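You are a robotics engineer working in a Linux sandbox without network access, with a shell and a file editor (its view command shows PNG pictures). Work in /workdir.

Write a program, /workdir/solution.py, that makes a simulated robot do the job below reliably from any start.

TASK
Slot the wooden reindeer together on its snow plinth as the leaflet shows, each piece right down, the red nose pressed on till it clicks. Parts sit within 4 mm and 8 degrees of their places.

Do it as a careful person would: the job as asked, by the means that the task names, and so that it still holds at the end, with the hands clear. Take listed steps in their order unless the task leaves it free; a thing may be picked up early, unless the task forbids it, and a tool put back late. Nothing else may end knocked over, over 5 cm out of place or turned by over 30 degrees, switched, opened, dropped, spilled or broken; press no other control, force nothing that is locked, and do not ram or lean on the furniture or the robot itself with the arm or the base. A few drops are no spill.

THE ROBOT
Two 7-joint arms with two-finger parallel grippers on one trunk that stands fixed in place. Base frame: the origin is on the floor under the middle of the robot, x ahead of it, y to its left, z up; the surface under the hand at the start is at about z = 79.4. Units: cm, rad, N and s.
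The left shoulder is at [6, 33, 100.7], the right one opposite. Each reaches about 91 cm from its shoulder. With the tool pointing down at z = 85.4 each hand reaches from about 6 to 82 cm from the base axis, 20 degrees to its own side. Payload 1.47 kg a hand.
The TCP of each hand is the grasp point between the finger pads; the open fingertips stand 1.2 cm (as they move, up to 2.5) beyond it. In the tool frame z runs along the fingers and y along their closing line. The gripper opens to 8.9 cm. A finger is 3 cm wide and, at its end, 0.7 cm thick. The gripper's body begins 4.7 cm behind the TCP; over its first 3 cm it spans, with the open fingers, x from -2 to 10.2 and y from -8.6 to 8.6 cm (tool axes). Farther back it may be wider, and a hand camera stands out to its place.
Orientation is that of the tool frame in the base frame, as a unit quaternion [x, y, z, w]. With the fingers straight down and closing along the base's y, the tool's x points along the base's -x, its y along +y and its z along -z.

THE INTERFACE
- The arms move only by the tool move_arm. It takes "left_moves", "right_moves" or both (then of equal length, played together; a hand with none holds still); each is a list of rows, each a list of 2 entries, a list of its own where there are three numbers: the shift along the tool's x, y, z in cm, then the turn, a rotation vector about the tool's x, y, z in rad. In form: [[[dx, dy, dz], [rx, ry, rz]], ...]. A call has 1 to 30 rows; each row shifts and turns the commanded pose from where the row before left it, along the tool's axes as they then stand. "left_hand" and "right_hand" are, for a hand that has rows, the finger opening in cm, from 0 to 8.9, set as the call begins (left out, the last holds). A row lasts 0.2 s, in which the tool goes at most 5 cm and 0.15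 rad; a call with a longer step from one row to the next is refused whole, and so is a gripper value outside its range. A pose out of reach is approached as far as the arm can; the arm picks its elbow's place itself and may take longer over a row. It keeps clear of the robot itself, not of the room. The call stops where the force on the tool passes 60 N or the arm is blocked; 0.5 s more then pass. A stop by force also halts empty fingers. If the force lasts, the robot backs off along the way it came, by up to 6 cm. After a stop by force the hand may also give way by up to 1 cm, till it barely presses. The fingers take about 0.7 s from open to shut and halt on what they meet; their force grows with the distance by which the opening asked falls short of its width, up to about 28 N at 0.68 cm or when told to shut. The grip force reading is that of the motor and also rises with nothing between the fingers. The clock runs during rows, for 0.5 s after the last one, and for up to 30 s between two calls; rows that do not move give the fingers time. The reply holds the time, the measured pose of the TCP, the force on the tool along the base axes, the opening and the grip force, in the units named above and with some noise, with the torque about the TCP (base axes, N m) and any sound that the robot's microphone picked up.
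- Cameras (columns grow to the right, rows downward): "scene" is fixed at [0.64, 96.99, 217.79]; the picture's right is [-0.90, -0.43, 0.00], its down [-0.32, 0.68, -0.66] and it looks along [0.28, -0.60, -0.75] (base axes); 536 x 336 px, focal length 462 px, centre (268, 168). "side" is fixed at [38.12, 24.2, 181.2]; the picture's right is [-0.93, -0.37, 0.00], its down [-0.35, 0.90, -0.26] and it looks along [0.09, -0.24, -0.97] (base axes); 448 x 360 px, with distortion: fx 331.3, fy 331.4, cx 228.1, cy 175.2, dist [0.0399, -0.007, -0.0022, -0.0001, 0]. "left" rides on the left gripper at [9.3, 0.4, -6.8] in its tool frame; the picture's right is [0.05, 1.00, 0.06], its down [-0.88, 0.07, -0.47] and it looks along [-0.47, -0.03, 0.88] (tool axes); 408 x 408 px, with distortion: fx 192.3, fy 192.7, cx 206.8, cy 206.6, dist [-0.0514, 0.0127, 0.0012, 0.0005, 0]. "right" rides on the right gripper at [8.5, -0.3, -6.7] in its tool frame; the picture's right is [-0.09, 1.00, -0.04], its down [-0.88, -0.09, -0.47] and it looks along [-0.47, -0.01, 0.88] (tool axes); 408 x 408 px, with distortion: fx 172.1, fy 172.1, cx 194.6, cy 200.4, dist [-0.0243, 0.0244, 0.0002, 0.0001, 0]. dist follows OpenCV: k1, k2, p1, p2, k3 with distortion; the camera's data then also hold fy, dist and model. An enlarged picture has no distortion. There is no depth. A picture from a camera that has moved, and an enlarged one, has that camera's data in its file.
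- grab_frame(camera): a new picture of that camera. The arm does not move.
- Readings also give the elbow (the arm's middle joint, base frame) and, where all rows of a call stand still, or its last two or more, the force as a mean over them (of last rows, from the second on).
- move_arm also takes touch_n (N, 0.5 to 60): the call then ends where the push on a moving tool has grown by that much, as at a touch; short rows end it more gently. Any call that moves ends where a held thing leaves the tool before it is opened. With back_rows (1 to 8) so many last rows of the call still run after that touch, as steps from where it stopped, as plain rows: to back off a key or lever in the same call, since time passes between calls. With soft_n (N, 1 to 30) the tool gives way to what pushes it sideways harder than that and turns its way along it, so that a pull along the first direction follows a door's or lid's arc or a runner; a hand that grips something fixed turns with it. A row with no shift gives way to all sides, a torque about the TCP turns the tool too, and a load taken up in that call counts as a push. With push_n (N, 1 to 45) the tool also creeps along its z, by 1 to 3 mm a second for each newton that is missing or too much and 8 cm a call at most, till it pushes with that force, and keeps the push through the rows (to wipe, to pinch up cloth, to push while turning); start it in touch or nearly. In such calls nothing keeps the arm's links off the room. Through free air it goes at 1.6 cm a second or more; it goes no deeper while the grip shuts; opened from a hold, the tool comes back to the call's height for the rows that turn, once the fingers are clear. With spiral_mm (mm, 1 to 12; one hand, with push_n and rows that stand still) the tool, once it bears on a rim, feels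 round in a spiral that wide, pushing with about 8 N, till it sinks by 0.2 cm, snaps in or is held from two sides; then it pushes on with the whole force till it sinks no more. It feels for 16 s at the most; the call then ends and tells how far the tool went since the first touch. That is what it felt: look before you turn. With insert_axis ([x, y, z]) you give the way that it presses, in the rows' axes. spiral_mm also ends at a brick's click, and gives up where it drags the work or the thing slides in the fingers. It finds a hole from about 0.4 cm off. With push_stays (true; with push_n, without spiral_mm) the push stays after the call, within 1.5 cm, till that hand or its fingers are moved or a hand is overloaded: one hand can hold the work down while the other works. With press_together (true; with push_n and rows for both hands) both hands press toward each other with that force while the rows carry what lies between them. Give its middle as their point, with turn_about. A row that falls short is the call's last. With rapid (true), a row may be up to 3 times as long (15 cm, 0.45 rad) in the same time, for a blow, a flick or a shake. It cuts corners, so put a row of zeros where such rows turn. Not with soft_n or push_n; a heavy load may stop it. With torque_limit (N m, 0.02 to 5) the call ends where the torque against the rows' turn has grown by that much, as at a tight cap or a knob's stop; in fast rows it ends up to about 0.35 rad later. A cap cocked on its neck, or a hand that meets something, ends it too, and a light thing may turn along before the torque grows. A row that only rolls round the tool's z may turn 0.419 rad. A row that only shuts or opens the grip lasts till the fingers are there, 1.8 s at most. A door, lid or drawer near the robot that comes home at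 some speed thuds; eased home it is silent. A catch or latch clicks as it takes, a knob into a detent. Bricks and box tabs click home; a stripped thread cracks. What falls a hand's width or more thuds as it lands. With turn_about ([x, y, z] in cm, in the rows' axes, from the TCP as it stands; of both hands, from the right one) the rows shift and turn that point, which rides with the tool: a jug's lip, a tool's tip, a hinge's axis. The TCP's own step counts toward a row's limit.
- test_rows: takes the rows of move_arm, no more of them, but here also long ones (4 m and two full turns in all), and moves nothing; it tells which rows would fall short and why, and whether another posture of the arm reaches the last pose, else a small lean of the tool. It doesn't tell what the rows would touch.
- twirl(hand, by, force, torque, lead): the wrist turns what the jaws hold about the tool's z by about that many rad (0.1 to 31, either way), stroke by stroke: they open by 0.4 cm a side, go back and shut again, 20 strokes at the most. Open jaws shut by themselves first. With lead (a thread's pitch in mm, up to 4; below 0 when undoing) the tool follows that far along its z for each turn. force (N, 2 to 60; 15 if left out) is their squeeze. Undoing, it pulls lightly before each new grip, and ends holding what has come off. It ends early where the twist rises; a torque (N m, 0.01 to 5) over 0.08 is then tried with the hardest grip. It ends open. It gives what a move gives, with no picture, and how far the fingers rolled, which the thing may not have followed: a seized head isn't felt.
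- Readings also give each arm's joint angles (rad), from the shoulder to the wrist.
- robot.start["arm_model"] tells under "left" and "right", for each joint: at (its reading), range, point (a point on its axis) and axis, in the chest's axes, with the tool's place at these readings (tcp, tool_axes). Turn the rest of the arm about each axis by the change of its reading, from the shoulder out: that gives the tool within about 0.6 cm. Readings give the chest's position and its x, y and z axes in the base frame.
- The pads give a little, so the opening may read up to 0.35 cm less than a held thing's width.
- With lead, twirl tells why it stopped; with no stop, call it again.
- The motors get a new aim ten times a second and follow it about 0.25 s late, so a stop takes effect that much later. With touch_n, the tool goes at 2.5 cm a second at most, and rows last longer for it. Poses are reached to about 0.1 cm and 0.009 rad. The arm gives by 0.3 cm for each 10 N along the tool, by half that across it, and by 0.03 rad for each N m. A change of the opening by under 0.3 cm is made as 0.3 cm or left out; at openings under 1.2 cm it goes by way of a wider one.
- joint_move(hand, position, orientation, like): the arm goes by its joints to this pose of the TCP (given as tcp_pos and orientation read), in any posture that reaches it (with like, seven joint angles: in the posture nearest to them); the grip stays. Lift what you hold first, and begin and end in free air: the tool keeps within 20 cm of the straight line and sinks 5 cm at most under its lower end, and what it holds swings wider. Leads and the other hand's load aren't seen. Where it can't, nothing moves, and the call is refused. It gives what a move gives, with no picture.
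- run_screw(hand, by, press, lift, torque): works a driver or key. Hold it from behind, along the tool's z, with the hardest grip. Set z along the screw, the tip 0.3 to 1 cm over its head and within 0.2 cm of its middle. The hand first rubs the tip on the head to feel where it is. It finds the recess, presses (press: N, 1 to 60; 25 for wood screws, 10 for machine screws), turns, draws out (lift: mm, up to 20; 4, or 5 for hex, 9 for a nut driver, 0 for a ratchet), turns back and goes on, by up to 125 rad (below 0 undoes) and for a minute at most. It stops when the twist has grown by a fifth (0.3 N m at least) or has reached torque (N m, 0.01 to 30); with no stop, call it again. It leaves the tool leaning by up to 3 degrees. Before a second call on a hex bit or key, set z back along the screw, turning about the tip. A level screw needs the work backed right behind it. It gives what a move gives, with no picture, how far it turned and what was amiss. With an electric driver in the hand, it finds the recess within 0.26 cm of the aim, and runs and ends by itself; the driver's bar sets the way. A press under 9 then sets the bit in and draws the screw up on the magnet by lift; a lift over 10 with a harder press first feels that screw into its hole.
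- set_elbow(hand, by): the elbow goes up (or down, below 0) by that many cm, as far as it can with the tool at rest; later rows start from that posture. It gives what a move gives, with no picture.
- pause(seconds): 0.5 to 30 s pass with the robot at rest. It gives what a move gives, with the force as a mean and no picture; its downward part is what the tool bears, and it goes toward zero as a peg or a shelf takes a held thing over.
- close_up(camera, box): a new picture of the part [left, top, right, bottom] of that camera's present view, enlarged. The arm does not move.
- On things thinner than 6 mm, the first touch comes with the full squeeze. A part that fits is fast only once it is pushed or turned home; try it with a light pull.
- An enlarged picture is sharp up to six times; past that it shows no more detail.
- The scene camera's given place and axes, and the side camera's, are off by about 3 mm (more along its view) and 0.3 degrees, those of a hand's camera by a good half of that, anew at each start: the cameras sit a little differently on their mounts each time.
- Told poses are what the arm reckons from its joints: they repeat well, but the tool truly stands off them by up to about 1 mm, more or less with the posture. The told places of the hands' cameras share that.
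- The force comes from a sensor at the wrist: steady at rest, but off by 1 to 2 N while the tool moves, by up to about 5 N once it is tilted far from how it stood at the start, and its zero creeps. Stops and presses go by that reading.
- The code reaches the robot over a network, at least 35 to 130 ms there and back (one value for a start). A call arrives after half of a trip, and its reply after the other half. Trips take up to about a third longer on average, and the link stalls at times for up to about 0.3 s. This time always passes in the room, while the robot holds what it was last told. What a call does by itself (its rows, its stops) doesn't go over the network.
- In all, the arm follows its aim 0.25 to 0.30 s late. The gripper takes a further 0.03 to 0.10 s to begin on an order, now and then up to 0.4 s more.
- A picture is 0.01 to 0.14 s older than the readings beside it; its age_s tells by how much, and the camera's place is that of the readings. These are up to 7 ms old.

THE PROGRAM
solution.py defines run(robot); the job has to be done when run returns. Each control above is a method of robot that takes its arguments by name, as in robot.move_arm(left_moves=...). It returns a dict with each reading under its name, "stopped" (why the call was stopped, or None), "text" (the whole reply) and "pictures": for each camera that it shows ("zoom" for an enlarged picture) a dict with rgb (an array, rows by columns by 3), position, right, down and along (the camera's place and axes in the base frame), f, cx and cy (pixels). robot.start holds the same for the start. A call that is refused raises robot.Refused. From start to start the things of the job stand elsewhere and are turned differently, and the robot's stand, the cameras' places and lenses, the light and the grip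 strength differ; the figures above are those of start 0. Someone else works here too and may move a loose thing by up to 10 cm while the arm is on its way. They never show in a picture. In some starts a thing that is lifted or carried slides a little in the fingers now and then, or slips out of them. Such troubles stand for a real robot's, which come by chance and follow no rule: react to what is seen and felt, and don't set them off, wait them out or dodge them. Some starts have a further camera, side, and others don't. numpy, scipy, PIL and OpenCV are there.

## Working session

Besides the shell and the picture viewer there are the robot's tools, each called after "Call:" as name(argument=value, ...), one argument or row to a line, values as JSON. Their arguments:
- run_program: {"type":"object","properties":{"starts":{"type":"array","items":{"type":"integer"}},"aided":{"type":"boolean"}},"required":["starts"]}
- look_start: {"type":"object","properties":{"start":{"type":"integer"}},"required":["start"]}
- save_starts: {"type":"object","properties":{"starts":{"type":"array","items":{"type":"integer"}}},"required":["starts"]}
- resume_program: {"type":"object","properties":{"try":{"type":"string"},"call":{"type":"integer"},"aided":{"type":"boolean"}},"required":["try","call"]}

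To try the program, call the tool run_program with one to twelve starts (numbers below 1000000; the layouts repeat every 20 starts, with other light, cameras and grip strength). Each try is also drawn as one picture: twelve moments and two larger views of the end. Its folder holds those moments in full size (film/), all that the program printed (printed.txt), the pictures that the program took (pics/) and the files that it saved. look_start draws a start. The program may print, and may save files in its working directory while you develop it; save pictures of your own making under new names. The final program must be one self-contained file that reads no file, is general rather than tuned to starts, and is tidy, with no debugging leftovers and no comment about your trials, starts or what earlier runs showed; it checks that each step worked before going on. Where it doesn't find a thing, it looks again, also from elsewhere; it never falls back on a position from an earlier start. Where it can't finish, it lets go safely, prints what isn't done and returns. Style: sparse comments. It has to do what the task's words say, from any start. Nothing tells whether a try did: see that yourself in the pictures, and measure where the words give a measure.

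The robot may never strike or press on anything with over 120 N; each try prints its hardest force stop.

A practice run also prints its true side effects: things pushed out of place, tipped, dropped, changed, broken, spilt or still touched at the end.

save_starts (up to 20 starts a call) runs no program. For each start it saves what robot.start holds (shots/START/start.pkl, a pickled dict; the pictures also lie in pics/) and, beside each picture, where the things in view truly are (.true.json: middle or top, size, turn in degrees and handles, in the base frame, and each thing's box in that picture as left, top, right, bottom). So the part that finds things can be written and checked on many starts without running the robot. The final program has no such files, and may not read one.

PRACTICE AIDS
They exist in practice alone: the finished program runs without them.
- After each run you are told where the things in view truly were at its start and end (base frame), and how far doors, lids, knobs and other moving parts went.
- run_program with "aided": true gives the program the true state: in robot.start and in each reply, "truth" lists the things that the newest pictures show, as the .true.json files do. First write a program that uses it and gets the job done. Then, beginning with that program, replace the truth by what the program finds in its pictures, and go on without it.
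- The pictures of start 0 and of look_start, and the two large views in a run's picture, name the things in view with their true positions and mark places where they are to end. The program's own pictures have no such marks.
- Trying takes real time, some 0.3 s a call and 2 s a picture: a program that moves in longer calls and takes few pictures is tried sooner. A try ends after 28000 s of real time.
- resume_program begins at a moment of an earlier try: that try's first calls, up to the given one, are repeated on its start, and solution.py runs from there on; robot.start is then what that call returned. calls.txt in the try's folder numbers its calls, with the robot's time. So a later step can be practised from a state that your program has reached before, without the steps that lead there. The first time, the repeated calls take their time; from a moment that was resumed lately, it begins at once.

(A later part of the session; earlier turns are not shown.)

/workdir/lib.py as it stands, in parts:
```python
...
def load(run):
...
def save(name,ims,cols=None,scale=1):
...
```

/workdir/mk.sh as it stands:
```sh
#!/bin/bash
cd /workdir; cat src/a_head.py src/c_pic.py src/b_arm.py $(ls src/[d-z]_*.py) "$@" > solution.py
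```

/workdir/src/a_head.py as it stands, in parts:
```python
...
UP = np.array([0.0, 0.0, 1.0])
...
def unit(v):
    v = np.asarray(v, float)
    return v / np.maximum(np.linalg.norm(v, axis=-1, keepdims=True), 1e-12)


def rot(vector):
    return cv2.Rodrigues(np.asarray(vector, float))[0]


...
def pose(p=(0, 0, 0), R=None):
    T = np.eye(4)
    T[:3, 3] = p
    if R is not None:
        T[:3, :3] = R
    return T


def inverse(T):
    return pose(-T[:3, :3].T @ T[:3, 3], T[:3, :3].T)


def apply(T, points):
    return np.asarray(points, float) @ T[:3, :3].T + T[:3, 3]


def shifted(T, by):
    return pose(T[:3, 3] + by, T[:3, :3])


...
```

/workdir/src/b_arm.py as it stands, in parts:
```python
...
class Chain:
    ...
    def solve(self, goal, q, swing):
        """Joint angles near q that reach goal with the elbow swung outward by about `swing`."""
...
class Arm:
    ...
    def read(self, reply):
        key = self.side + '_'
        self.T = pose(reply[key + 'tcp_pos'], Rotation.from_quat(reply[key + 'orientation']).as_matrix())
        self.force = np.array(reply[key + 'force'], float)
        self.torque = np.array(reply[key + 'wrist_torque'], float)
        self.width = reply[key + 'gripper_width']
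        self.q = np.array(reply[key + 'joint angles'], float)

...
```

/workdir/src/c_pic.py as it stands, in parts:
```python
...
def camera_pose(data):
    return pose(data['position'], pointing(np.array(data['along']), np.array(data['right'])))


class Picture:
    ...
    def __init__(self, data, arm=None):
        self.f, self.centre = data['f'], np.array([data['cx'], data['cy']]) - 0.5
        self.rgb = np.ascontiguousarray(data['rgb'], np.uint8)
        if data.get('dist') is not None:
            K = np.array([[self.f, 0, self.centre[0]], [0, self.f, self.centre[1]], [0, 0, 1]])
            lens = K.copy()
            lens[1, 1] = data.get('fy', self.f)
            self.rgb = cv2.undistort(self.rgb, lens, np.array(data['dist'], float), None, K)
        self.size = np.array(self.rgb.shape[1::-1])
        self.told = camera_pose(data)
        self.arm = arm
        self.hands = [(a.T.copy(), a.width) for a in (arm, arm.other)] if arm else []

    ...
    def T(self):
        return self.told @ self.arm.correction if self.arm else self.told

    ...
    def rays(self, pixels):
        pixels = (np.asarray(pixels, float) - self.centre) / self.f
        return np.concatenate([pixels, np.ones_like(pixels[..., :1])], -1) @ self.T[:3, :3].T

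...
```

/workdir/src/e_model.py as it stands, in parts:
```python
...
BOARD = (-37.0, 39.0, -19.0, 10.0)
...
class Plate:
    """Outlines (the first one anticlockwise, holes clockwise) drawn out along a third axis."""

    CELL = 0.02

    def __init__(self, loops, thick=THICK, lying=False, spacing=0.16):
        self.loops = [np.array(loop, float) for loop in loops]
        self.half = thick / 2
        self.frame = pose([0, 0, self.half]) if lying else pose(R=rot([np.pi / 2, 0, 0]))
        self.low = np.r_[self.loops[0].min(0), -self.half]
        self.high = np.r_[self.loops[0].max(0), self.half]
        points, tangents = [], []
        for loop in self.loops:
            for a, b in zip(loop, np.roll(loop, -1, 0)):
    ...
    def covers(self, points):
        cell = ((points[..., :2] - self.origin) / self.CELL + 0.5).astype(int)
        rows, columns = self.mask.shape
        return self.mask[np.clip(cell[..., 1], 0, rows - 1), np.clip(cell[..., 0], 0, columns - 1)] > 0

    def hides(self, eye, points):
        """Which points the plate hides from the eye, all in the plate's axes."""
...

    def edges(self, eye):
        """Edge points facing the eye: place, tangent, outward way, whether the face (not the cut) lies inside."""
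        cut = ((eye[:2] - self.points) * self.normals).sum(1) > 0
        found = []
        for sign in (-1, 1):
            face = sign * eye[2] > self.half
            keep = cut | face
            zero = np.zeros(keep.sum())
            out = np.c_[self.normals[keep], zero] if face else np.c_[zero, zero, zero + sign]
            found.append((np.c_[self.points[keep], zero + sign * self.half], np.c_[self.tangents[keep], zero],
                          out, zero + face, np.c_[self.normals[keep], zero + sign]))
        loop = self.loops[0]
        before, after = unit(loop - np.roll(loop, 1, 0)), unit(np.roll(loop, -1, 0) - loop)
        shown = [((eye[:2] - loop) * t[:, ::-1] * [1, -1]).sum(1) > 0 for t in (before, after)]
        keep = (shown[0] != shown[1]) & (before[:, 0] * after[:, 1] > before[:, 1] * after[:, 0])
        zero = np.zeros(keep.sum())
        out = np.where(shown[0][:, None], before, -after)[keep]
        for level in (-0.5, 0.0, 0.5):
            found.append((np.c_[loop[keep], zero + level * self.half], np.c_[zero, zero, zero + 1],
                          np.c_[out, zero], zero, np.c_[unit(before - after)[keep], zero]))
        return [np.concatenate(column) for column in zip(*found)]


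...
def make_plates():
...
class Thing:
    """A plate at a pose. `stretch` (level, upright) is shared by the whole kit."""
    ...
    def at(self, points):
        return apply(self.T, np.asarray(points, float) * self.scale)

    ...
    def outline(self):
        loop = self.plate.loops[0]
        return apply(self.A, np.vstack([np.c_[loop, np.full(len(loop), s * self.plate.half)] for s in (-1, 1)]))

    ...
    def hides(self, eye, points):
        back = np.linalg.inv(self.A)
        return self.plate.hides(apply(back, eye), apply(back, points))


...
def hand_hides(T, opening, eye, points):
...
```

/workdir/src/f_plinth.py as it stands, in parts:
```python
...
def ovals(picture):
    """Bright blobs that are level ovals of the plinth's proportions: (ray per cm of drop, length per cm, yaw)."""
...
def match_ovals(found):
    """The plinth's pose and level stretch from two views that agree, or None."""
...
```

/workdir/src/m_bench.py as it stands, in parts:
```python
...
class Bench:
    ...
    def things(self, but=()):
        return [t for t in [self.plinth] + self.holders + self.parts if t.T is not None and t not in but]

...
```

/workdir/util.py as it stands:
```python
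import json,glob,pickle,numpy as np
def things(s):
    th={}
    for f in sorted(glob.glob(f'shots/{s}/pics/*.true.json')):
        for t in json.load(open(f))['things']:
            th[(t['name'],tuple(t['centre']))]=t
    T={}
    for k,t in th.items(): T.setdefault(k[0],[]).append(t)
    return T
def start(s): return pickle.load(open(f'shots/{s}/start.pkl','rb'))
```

View /workdir/v/a.png

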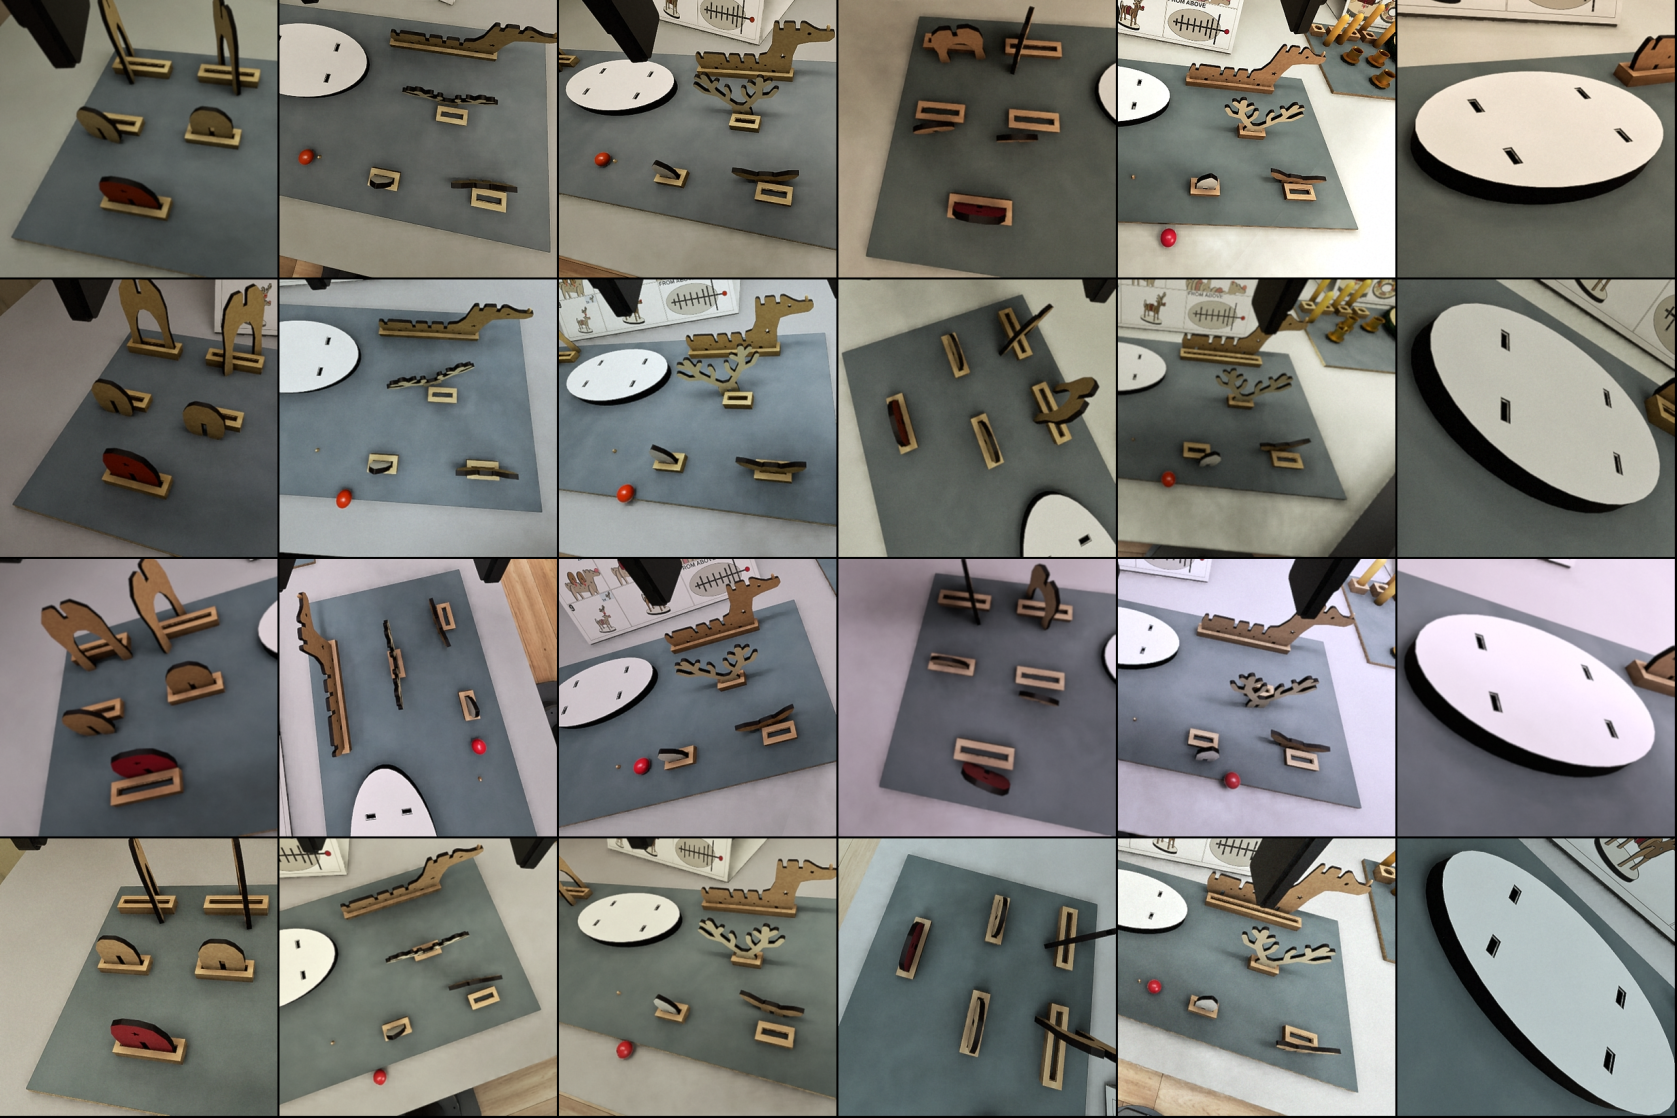

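```bash
cd /workdir; cat > src/g_fit.py <<'E'
# ---------------------------------------------------------------- fitting shapes to pictures

def sample(image, pixels):
    pixels = np.asarray(pixels, np.float32)
    grid = pixels.reshape(len(pixels), -1, 2)
    values = cv2.remap(image, grid[..., 0], grid[..., 1], cv2.INTER_LINEAR, borderMode=cv2.BORDER_REPLICATE)
    return values.reshape(pixels.shape[:-1] + image.shape[2:])


def ramp(value, zero, one):
    return np.clip((value - zero) / (one - zero), 0, 1)


def tint(rgb):
    """Brightness, red over green and green over blue, as logarithms."""
    log = np.log(rgb + 10.0)
    return np.stack([np.log(rgb.mean(-1) + 10.0), log[..., 0] - log[..., 1], log[..., 1] - log[..., 2]], -1)


def in_sight(picture, points, things):
    eye = picture.T[:3, 3]
    seen = picture.inside(picture.project(points), 3)
    for thing in things:
        seen[seen] = ~thing.hides(eye, points[seen])
    for T, opening in picture.hands:
        seen[seen] = ~hand_hides(T, opening, eye, points[seen])
    return seen


class Trace:
    """The edges of one thing in one picture."""

    def __init__(self, picture, thing, things):
        self.picture, self.thing = picture, thing
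        plate, A = thing.plate, thing.A
        eye = apply(np.linalg.inv(A), picture.T[:3, 3])
        self.pixel = max((thing.middle - picture.T[:3, 3]) @ picture.T[:3, 2], 5.0) / picture.f
        points, tangents, outward, face, clear = plate.edges(eye)
        seen = in_sight(picture, apply(A, points + 0.04 * clear), things)
        across = points * [1, 1, -1]
        self.points, self.tangents, self.outward = points, tangents, outward
        pixels, normals = self.lines()
        band = ((picture.project(apply(A, across)) - pixels) * normals).sum(1)
        # contrast: 1 where the dark cut lies inside, -1 where it lies outside, 0 where only the face shows
        contrast = np.where(face > 0, np.where(band > 1.0, -1, 0), 1) * plate.dark_cut
        seen &= (face > 0) | (np.abs(band) > 2.5) | (tangents[:, 2] > 0.5)
        self.points, self.tangents, self.outward = points[seen], tangents[seen], outward[seen]
        self.contrast, self.count = contrast[seen], int(seen.sum())
        self.weight, self.found, self.normals = np.zeros(self.count), pixels[seen], normals[seen]
        inner = plate.face_points(eye)
        self.inner = inner[in_sight(picture, apply(A, inner), things)]

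    def lines(self):
        A, project = self.thing.A, self.picture.project
        pixels = project(apply(A, self.points))
        normals = unit(project(apply(A, self.points + 0.01 * self.tangents)) - pixels)[:, ::-1] * [1, -1]
        away = project(apply(A, self.points + 0.01 * self.outward)) - pixels
        return pixels, normals * np.where((normals * away).sum(1) < 0, -1, 1)[:, None]

    def search(self, reach):
        """Looks for each edge point within `reach` cm of where it is expected."""
        pixels, self.normals = self.lines()
        reach = max(reach / self.pixel, 2.5)
        offsets = np.arange(-np.ceil(reach) - 3, np.ceil(reach) + 3.1, 0.5)
        image = self.picture.smooth
        profile = sample(image, pixels[:, None] + offsets[:, None] * self.normals[:, None])
        slope = 2 * gaussian_filter1d(profile, 1.2, axis=1, order=1)
        contrast = self.contrast[:, None]
        colourful = np.sqrt(slope.mean(2) ** 2 + 6 * slope.var(2))
        slope = np.where(contrast == 0, colourful, contrast * slope.mean(2))
        inside, outside = np.roll(profile, 4, 1), np.roll(profile, -4, 1)
        step = contrast * np.log((outside.max(2) + 6) / (inside.max(2) + 6))
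        likely = np.where(contrast == 0, 1.0, ramp(step, -0.1, 0.5))
        if len(self.inner) >= 4:
            colour = np.median(tint(sample(image, self.picture.project(apply(self.thing.A, self.inner)))), axis=0)
            spread = np.r_[0.8, 0.12 + 0.35 * np.abs(colour[1:])]
            like = np.exp(-0.5 * (((tint(inside) - colour) / spread) ** 2).sum(2))
            likely = likely * np.where(contrast <= 0, like, 1.0)
        peak = (slope > np.roll(slope, 1, 1)) & (slope >= np.roll(slope, -1, 1)) & (np.abs(offsets) <= reach)
        merit = peak * likely * np.sqrt(ramp(slope / (profile.mean(2) + 25), 0.02, 0.16))
        k = np.clip((merit * np.exp(-0.7 * (offsets / reach) ** 2)).argmax(1), 1, len(offsets) - 2)
        n = np.arange(self.count)
        a, b, c = slope[n, k - 1], slope[n, k], slope[n, k + 1]
        offset = offsets[k] + 0.25 * np.clip((c - a) / np.maximum(2 * b - a - c, 1e-6), -1, 1)
        self.found, self.weight = pixels + offset[:, None] * self.normals, merit[n, k]

    def misses(self):
        pixels = self.picture.project(apply(self.thing.A, self.points))
        return ((pixels - self.found) * self.normals).sum(1) * self.pixel

    def hits(self):
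        return (np.abs(self.misses()) < max(0.06, 1.1 * self.pixel)) & (self.weight > 0.2)


def pose_knob(things, spread):
    """Lets things move as one, in the axes of the first; spread holds the expected size of each of six changes."""
    base = things[0].T.copy()
    offsets = [inverse(base) @ thing.T for thing in things]

    def put(x):
        moved = base @ pose(x[:3], rot(x[3:]))
        for thing, offset in zip(things, offsets):
            thing.T = moved @ offset
    return put, np.array(spread, float)


def stretch_knob(stretch, spread):
    base = stretch.copy()

    def put(x):
        stretch[:] = base + x
    return put, np.array(spread, float)


def mount_knob(arm):
    def put(x):
        arm.correction = pose(x[:3], rot(x[3:]))
    return put, np.array([0.2, 0.2, 0.25, 0.003, 0.003, 0.003])


def place_knob(picture, spread=0.06):
    """The arm's own error at the moment of one picture."""
    def put(x):
        picture.offset = x
    return put, np.full(3, spread)


def fit(pictures, targets, things, knobs, reaches=(0.5, 0.3, 0.15, 0.08)):
    """Turns the knobs until the targets' edges lie on those in the pictures. Returns the traces."""
    spread = np.concatenate([s for _, s in knobs])
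    cuts = np.cumsum([len(s) for _, s in knobs])[:-1]
    x, traces = np.zeros(len(spread)), []

    def misses(values):
        for (put, _), part in zip(knobs, np.split(values * spread, cuts)):
            put(part)
        return np.concatenate([trace.misses() for trace in traces])

    for reach in reaches:
        traces = [Trace(picture, target, things) for picture in pictures for target in targets]
        traces = [trace for trace in traces if trace.count >= 5]
        if not traces:
            break
        for trace in traces:
            trace.search(reach)
        trust = np.concatenate([t.weight * min(1, 50 / t.count) / (0.03 ** 2 + t.pixel ** 2) for t in traces])
        width = np.concatenate([np.full(t.count, max(reach / 4, 0.8 * t.pixel)) for t in traces])
        base = misses(x)
        J = np.column_stack([(misses(x + step) - base) / 0.01 if s else 0 * base
                             for step, s in zip(0.01 * np.eye(len(x)), spread)])
        change = np.zeros(len(x))
        for ease in (3, 2, 1.4, 1, 1, 1):
            w = trust / (1 + ((base + J @ change) / (ease * width)) ** 2) ** 1.5
            change = -np.linalg.solve(J.T @ (J * w[:, None]) + np.eye(len(x)), J.T @ (w * base) + x)
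        x = x + change
        misses(x)
    return traces


def agreement(traces, thing=None, least=20):
    """The share of a thing's expected edges that the pictures show."""
    traces = [trace for trace in traces if thing in (None, trace.thing)]
    return sum(trace.hits().sum() for trace in traces) / max(least, sum(trace.count for trace in traces))


E
cat > src/h_search.py <<'E'
# ---------------------------------------------------------------- searching for parts

def silhouette(picture, thing, mask):
    points = thing.outline()
    if ((points - picture.T[:3, 3]) @ picture.T[:3, 2]).min() > 1:
        a, b = np.split(np.round(picture.project(points)).astype(np.int32), 2)
        for polygon in [a, b, *np.stack([a, b, np.roll(b, 1, 0), np.roll(a, 1, 0)], 1)]:
            cv2.fillPoly(mask, [polygon], 1)


class Evidence:
    """What the pixels of a picture look like, against the colour of the board."""

    def __init__(self, picture, plinth):
        self.picture = picture
        u, v = np.meshgrid(np.arange(*BOARD[:2], 0.5), np.arange(*BOARD[2:], 0.5))
        pixels = picture.project(plinth.at(np.c_[u.ravel(), v.ravel(), 0 * u.ravel()]))
        pixels = pixels[picture.inside(pixels)]
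        colours = tint(cv2.GaussianBlur(picture.smooth, (0, 0), 0.6))
        board = sample(colours, pixels) if len(pixels) > 50 else colours.reshape(-1, 3)
        light, red, yellow = np.moveaxis(colours - np.median(board, axis=0), 2, 0)
        self.red = ramp(red - 0.5 * np.abs(yellow), 0.35, 0.6)
        self.dark = ramp(light, -0.35, -0.8) * (1 - self.red)
        self.wood = ramp(red + yellow, 0.22, 0.42) * (1 - self.red)
        self.pale = np.maximum(ramp(light, 0.05, 0.3), ramp(red + yellow, 0.05, 0.2)) * ramp(red + yellow, 0.6, 0.4)
        coarse = np.stack(np.meshgrid(*(np.linspace(0, n - 1, 51) for n in picture.size)), -1).reshape(-1, 2)
        far = picture.T[:3, 3] + 60 * picture.rays(coarse)
        hidden = sum(hand_hides(T, opening, picture.T[:3, 3], far) for T, opening in picture.hands) + np.zeros(51 * 51)
        self.hidden = cv2.resize(hidden.reshape(51, 51), tuple(picture.size)) > 0.01

    def layers(self, kind, known):
        """Votes for cut edge, face and empty, and the weight of each pixel."""
        mask = self.hidden.astype(np.uint8)
        for thing in known:
            silhouette(self.picture, thing, mask)
        open_to = 1 - cv2.dilate(mask, np.ones((3, 3), np.uint8))
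        face = {'saddle': self.red, 'nose': self.red, 'tail': 0.45 + 0.55 * self.pale}.get(kind, self.wood)
        solid = np.maximum(face, 0.7 * self.dark)
        votes = [2 * self.dark - 1 + 0.3 * face * (1 - self.dark), 2.2 * solid - 1.2, -solid, 0 * face + 1]
        return cv2.GaussianBlur((np.dstack(votes) * open_to[..., None]).astype(np.float32), (0, 0), 0.8)


def scan(part, evidence, known, plinth, rest, turns, count=4):
    """The likeliest poses of a part that rests on the board as `rest` says, best first."""
    cell, low, size = 0.25, np.array([-50.0, -30.0]), (400, 192)
    plate, to_board = part.plate, rest @ part.shaping
    lying = abs(to_board[2, 2]) > 0.5
    top = plate.half * np.sign(to_board[2, 2]) if lying else 0.0
    ring = plate.points + 0.9 * plate.normals
    ring = ring[~plate.covers(ring) & ~plate.covers(ring + 0.4 * plate.normals)]
    groups = [plate.points[:0] if lying else plate.points[plate.normals[:, 1] > 0.5], plate.inner,
              ring if lying else ring[:0]]
    groups = [g[::max(1, len(g) // 45)] for g in groups]
    groups = [apply(to_board, np.c_[g, np.full(len(g), top)]) for g in groups]
    layers = [e.layers(part.kind, known) for e in evidence]
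    slices = {}
    for level in np.unique(np.round(np.vstack(groups)[:, 2] / cell)):
        total = np.zeros(size[::-1] + (4,), np.float32)
        for e, layer in zip(evidence, layers):
            K = np.array([[e.picture.f, 0, e.picture.centre[0]], [0, e.picture.f, e.picture.centre[1]], [0, 0, 1]])
            M = inverse(e.picture.T) @ plinth.T
            H = K @ np.column_stack([M[:3, 0] * cell, M[:3, 1] * cell, apply(M, [*low, level * cell])])
            total += cv2.warpPerspective(layer, H, size, flags=cv2.INTER_LINEAR | cv2.WARP_INVERSE_MAP)
        slices[level] = np.pad(np.moveaxis(total[..., :3] / (total[..., 3:] + 0.7), 2, 0), ((0, 0), (90, 90), (90, 90)))
    scores = np.zeros((len(turns),) + size[::-1], np.float32)
    for score, turn in zip(scores, turns):
        for layer, group in enumerate(groups):
            for i, j, level in np.round(group @ rot(UP * turn).T / cell).astype(int):
                score += slices[level][layer, 90 + j:90 + j + size[1], 90 + i:90 + i + size[0]] / len(group)
    poses = []
    for _ in range(count):
        k, j, i = np.unravel_index(scores.argmax(), scores.shape)
        poses.append((scores[k, j, i], plinth.T @ pose([*(low + cell * np.array([i, j])), 0], rot(UP * turns[k])) @ rest))
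        scores[np.cos(turns - turns[k]) > 0.9, max(j - 4, 0):j + 5, max(i - 4, 0):i + 5] = -9
    return poses


E
python3 - <<'E'
s=open('src/c_pic.py').read()
s=s.replace("""        self.told = camera_pose(data)
""","""        self.smooth = cv2.GaussianBlur(self.rgb.astype(np.float32), (0, 0), 0.6)
        self.told, self.offset = camera_pose(data), np.zeros(3)
""").replace("return self.told @ self.arm.correction if self.arm else self.told","return shifted(self.told @ self.arm.correction if self.arm else self.told, self.offset)")
open('src/c_pic.py','w').write(s)
s=open('src/e_model.py').read()
s=s.replace("""    CELL = 0.02
""","""    CELL = 0.02
    dark_cut = 1
""").replace("""    def edges(self, eye):""","""    def face_points(self, eye):
        flat = self.inner[::max(1, len(self.inner) // 150)]
        return np.c_[flat, np.full(len(flat), np.sign(eye[2]) * (self.half + 0.02))]

    def edges(self, eye):""")
open('src/e_model.py','w').write(s)
E
cat >> lib.py <<'E'
def draw(p,traces,k=2):
    im=cv2.resize(p.rgb,None,fx=k,fy=k,interpolation=cv2.INTER_CUBIC)
    for t in traces:
        if t.picture is not p: continue
        px=(t.lines()[0]+.5)*k-.5
        for q,h in zip(px,t.hits()): cv2.circle(im,tuple(np.round(q*16).astype(int)),12,(0,255,0) if h else (255,0,255),-1,cv2.LINE_AA,4)
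    return im
NAMES={'legs':'pair of legs','rib':'reindeer rib','saddle':'red saddle','tail':'white tail','ears':'pair of ears','antlers':'pair of antlers','body':'reindeer body','nose':'red nose','plinth':'snow plinth'}
def err(t,T):
    c=min(T[NAMES[t.kind]],key=lambda x:np.linalg.norm(t.middle-x['centre']))
    y=np.degrees(np.arctan2(t.T[1,0],t.T[0,0]))
    return (t.middle-c['centre']).round(2),round(float((y-c['yaw']+90)%180-90),1)
E
cat > t1.py <<'E'
from lib import *
import sys
PL=make_plates()
def calib(run):
    d,P=load(run)
    st=d['stretch'].copy();pl=Thing('plinth',PL['plinth'],st,d['P0'])
    C=[p for p in P if p.tag=='cal']
    m=match_ovals([o for p in C for o in ovals(p)]);pl.T,st[:]=m
    fit(C,[pl],[pl],[pose_knob([pl],[1,1,1,0,0,.05]),stretch_knob(st,[.05,.03])],(0.8,0.5,0.3))
    tr=fit(C,[pl],[pl],[pose_knob([pl],[1,1,1,0,0,.05]),stretch_knob(st,[.05,.03])]+[mount_knob(a) for a in d['arms'].values()]+[place_knob(p) for p in C],(0.4,0.25,0.12,0.08))
    return d,P,pl,tr
if __name__=='__main__':
  ims=[]
  for s in (1,3,5,6,9,12,14,17):
    t=time.time();d,P,pl,tr=calib(f'007_start{s}');T=things(s)
    print(s,err(pl,T),pl.stretch-[T['reindeer board'][0]['size'][0]/76,T['pair of legs'][0]['size'][2]/11.8],round(agreement(tr),2),[a.correction[:3,3].round(2) for a in d['arms'].values()],np.abs([p.offset for p in P]).max().round(2),round(time.time()-t,1))
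    if s in(3,6): ims+=[draw(P[5],tr)[::-1,::-1]]
  save('v/a.png',ims)
E
python3 t1.py
```

```text
1 (array([-0.09,  0.07, -0.25]), -0.2) [-0.002 -0.017] 0.93 [array([-0.08, -0.12, -0.03]), array([-0.01,  0.21,  0.02])] 0.04 0.6
3 (array([0.05, 0.13, 0.02]), -0.2) [-0.002 -0.02 ] 0.93 [array([ 0.02, -0.15,  0.12]), array([ 0.02,  0.06, -0.16])] 0.03 0.6
5 (array([-0.02,  0.03,  0.09]), 0.5) [ 0.003 -0.029] 0.94 [array([-0.12,  0.08,  0.29]), array([-0.15,  0.11,  0.08])] 0.04 0.6
6 (array([ 0.02,  0.  , -0.04]), -0.0) [ 0.002 -0.033] 0.95 [array([-0.1 , -0.2 , -0.03]), array([ 0.19,  0.1 , -0.07])] 0.03 0.5
9 (array([-0.05, -0.01,  0.07]), -0.4) [ 0.001 -0.014] 0.92 [array([-0.24, -0.  ,  0.03]), array([-0.11,  0.08,  0.21])] 0.06 0.5
12 (array([-0.14,  0.1 , -0.02]), 0.1) [-0.001 -0.047] 0.93 [array([-0.07, -0.09,  0.27]), array([ 0.14, -0.03, -0.27])] 0.05 0.5
14 (array([-0.08, -0.01,  0.11]), 0.4) [-0.001 -0.023] 0.94 [array([-0.05, -0.16,  0.05]), array([-0.07,  0.08,  0.24])] 0.06 0.6
17 (array([-0.06, -0.  ,  0.02]), 0.5) [ 0.004 -0.024] 0.92 [array([-0.04, -0.05, -0.21]), array([0.17, 0.06, 0.15])] 0.05 0.6
```

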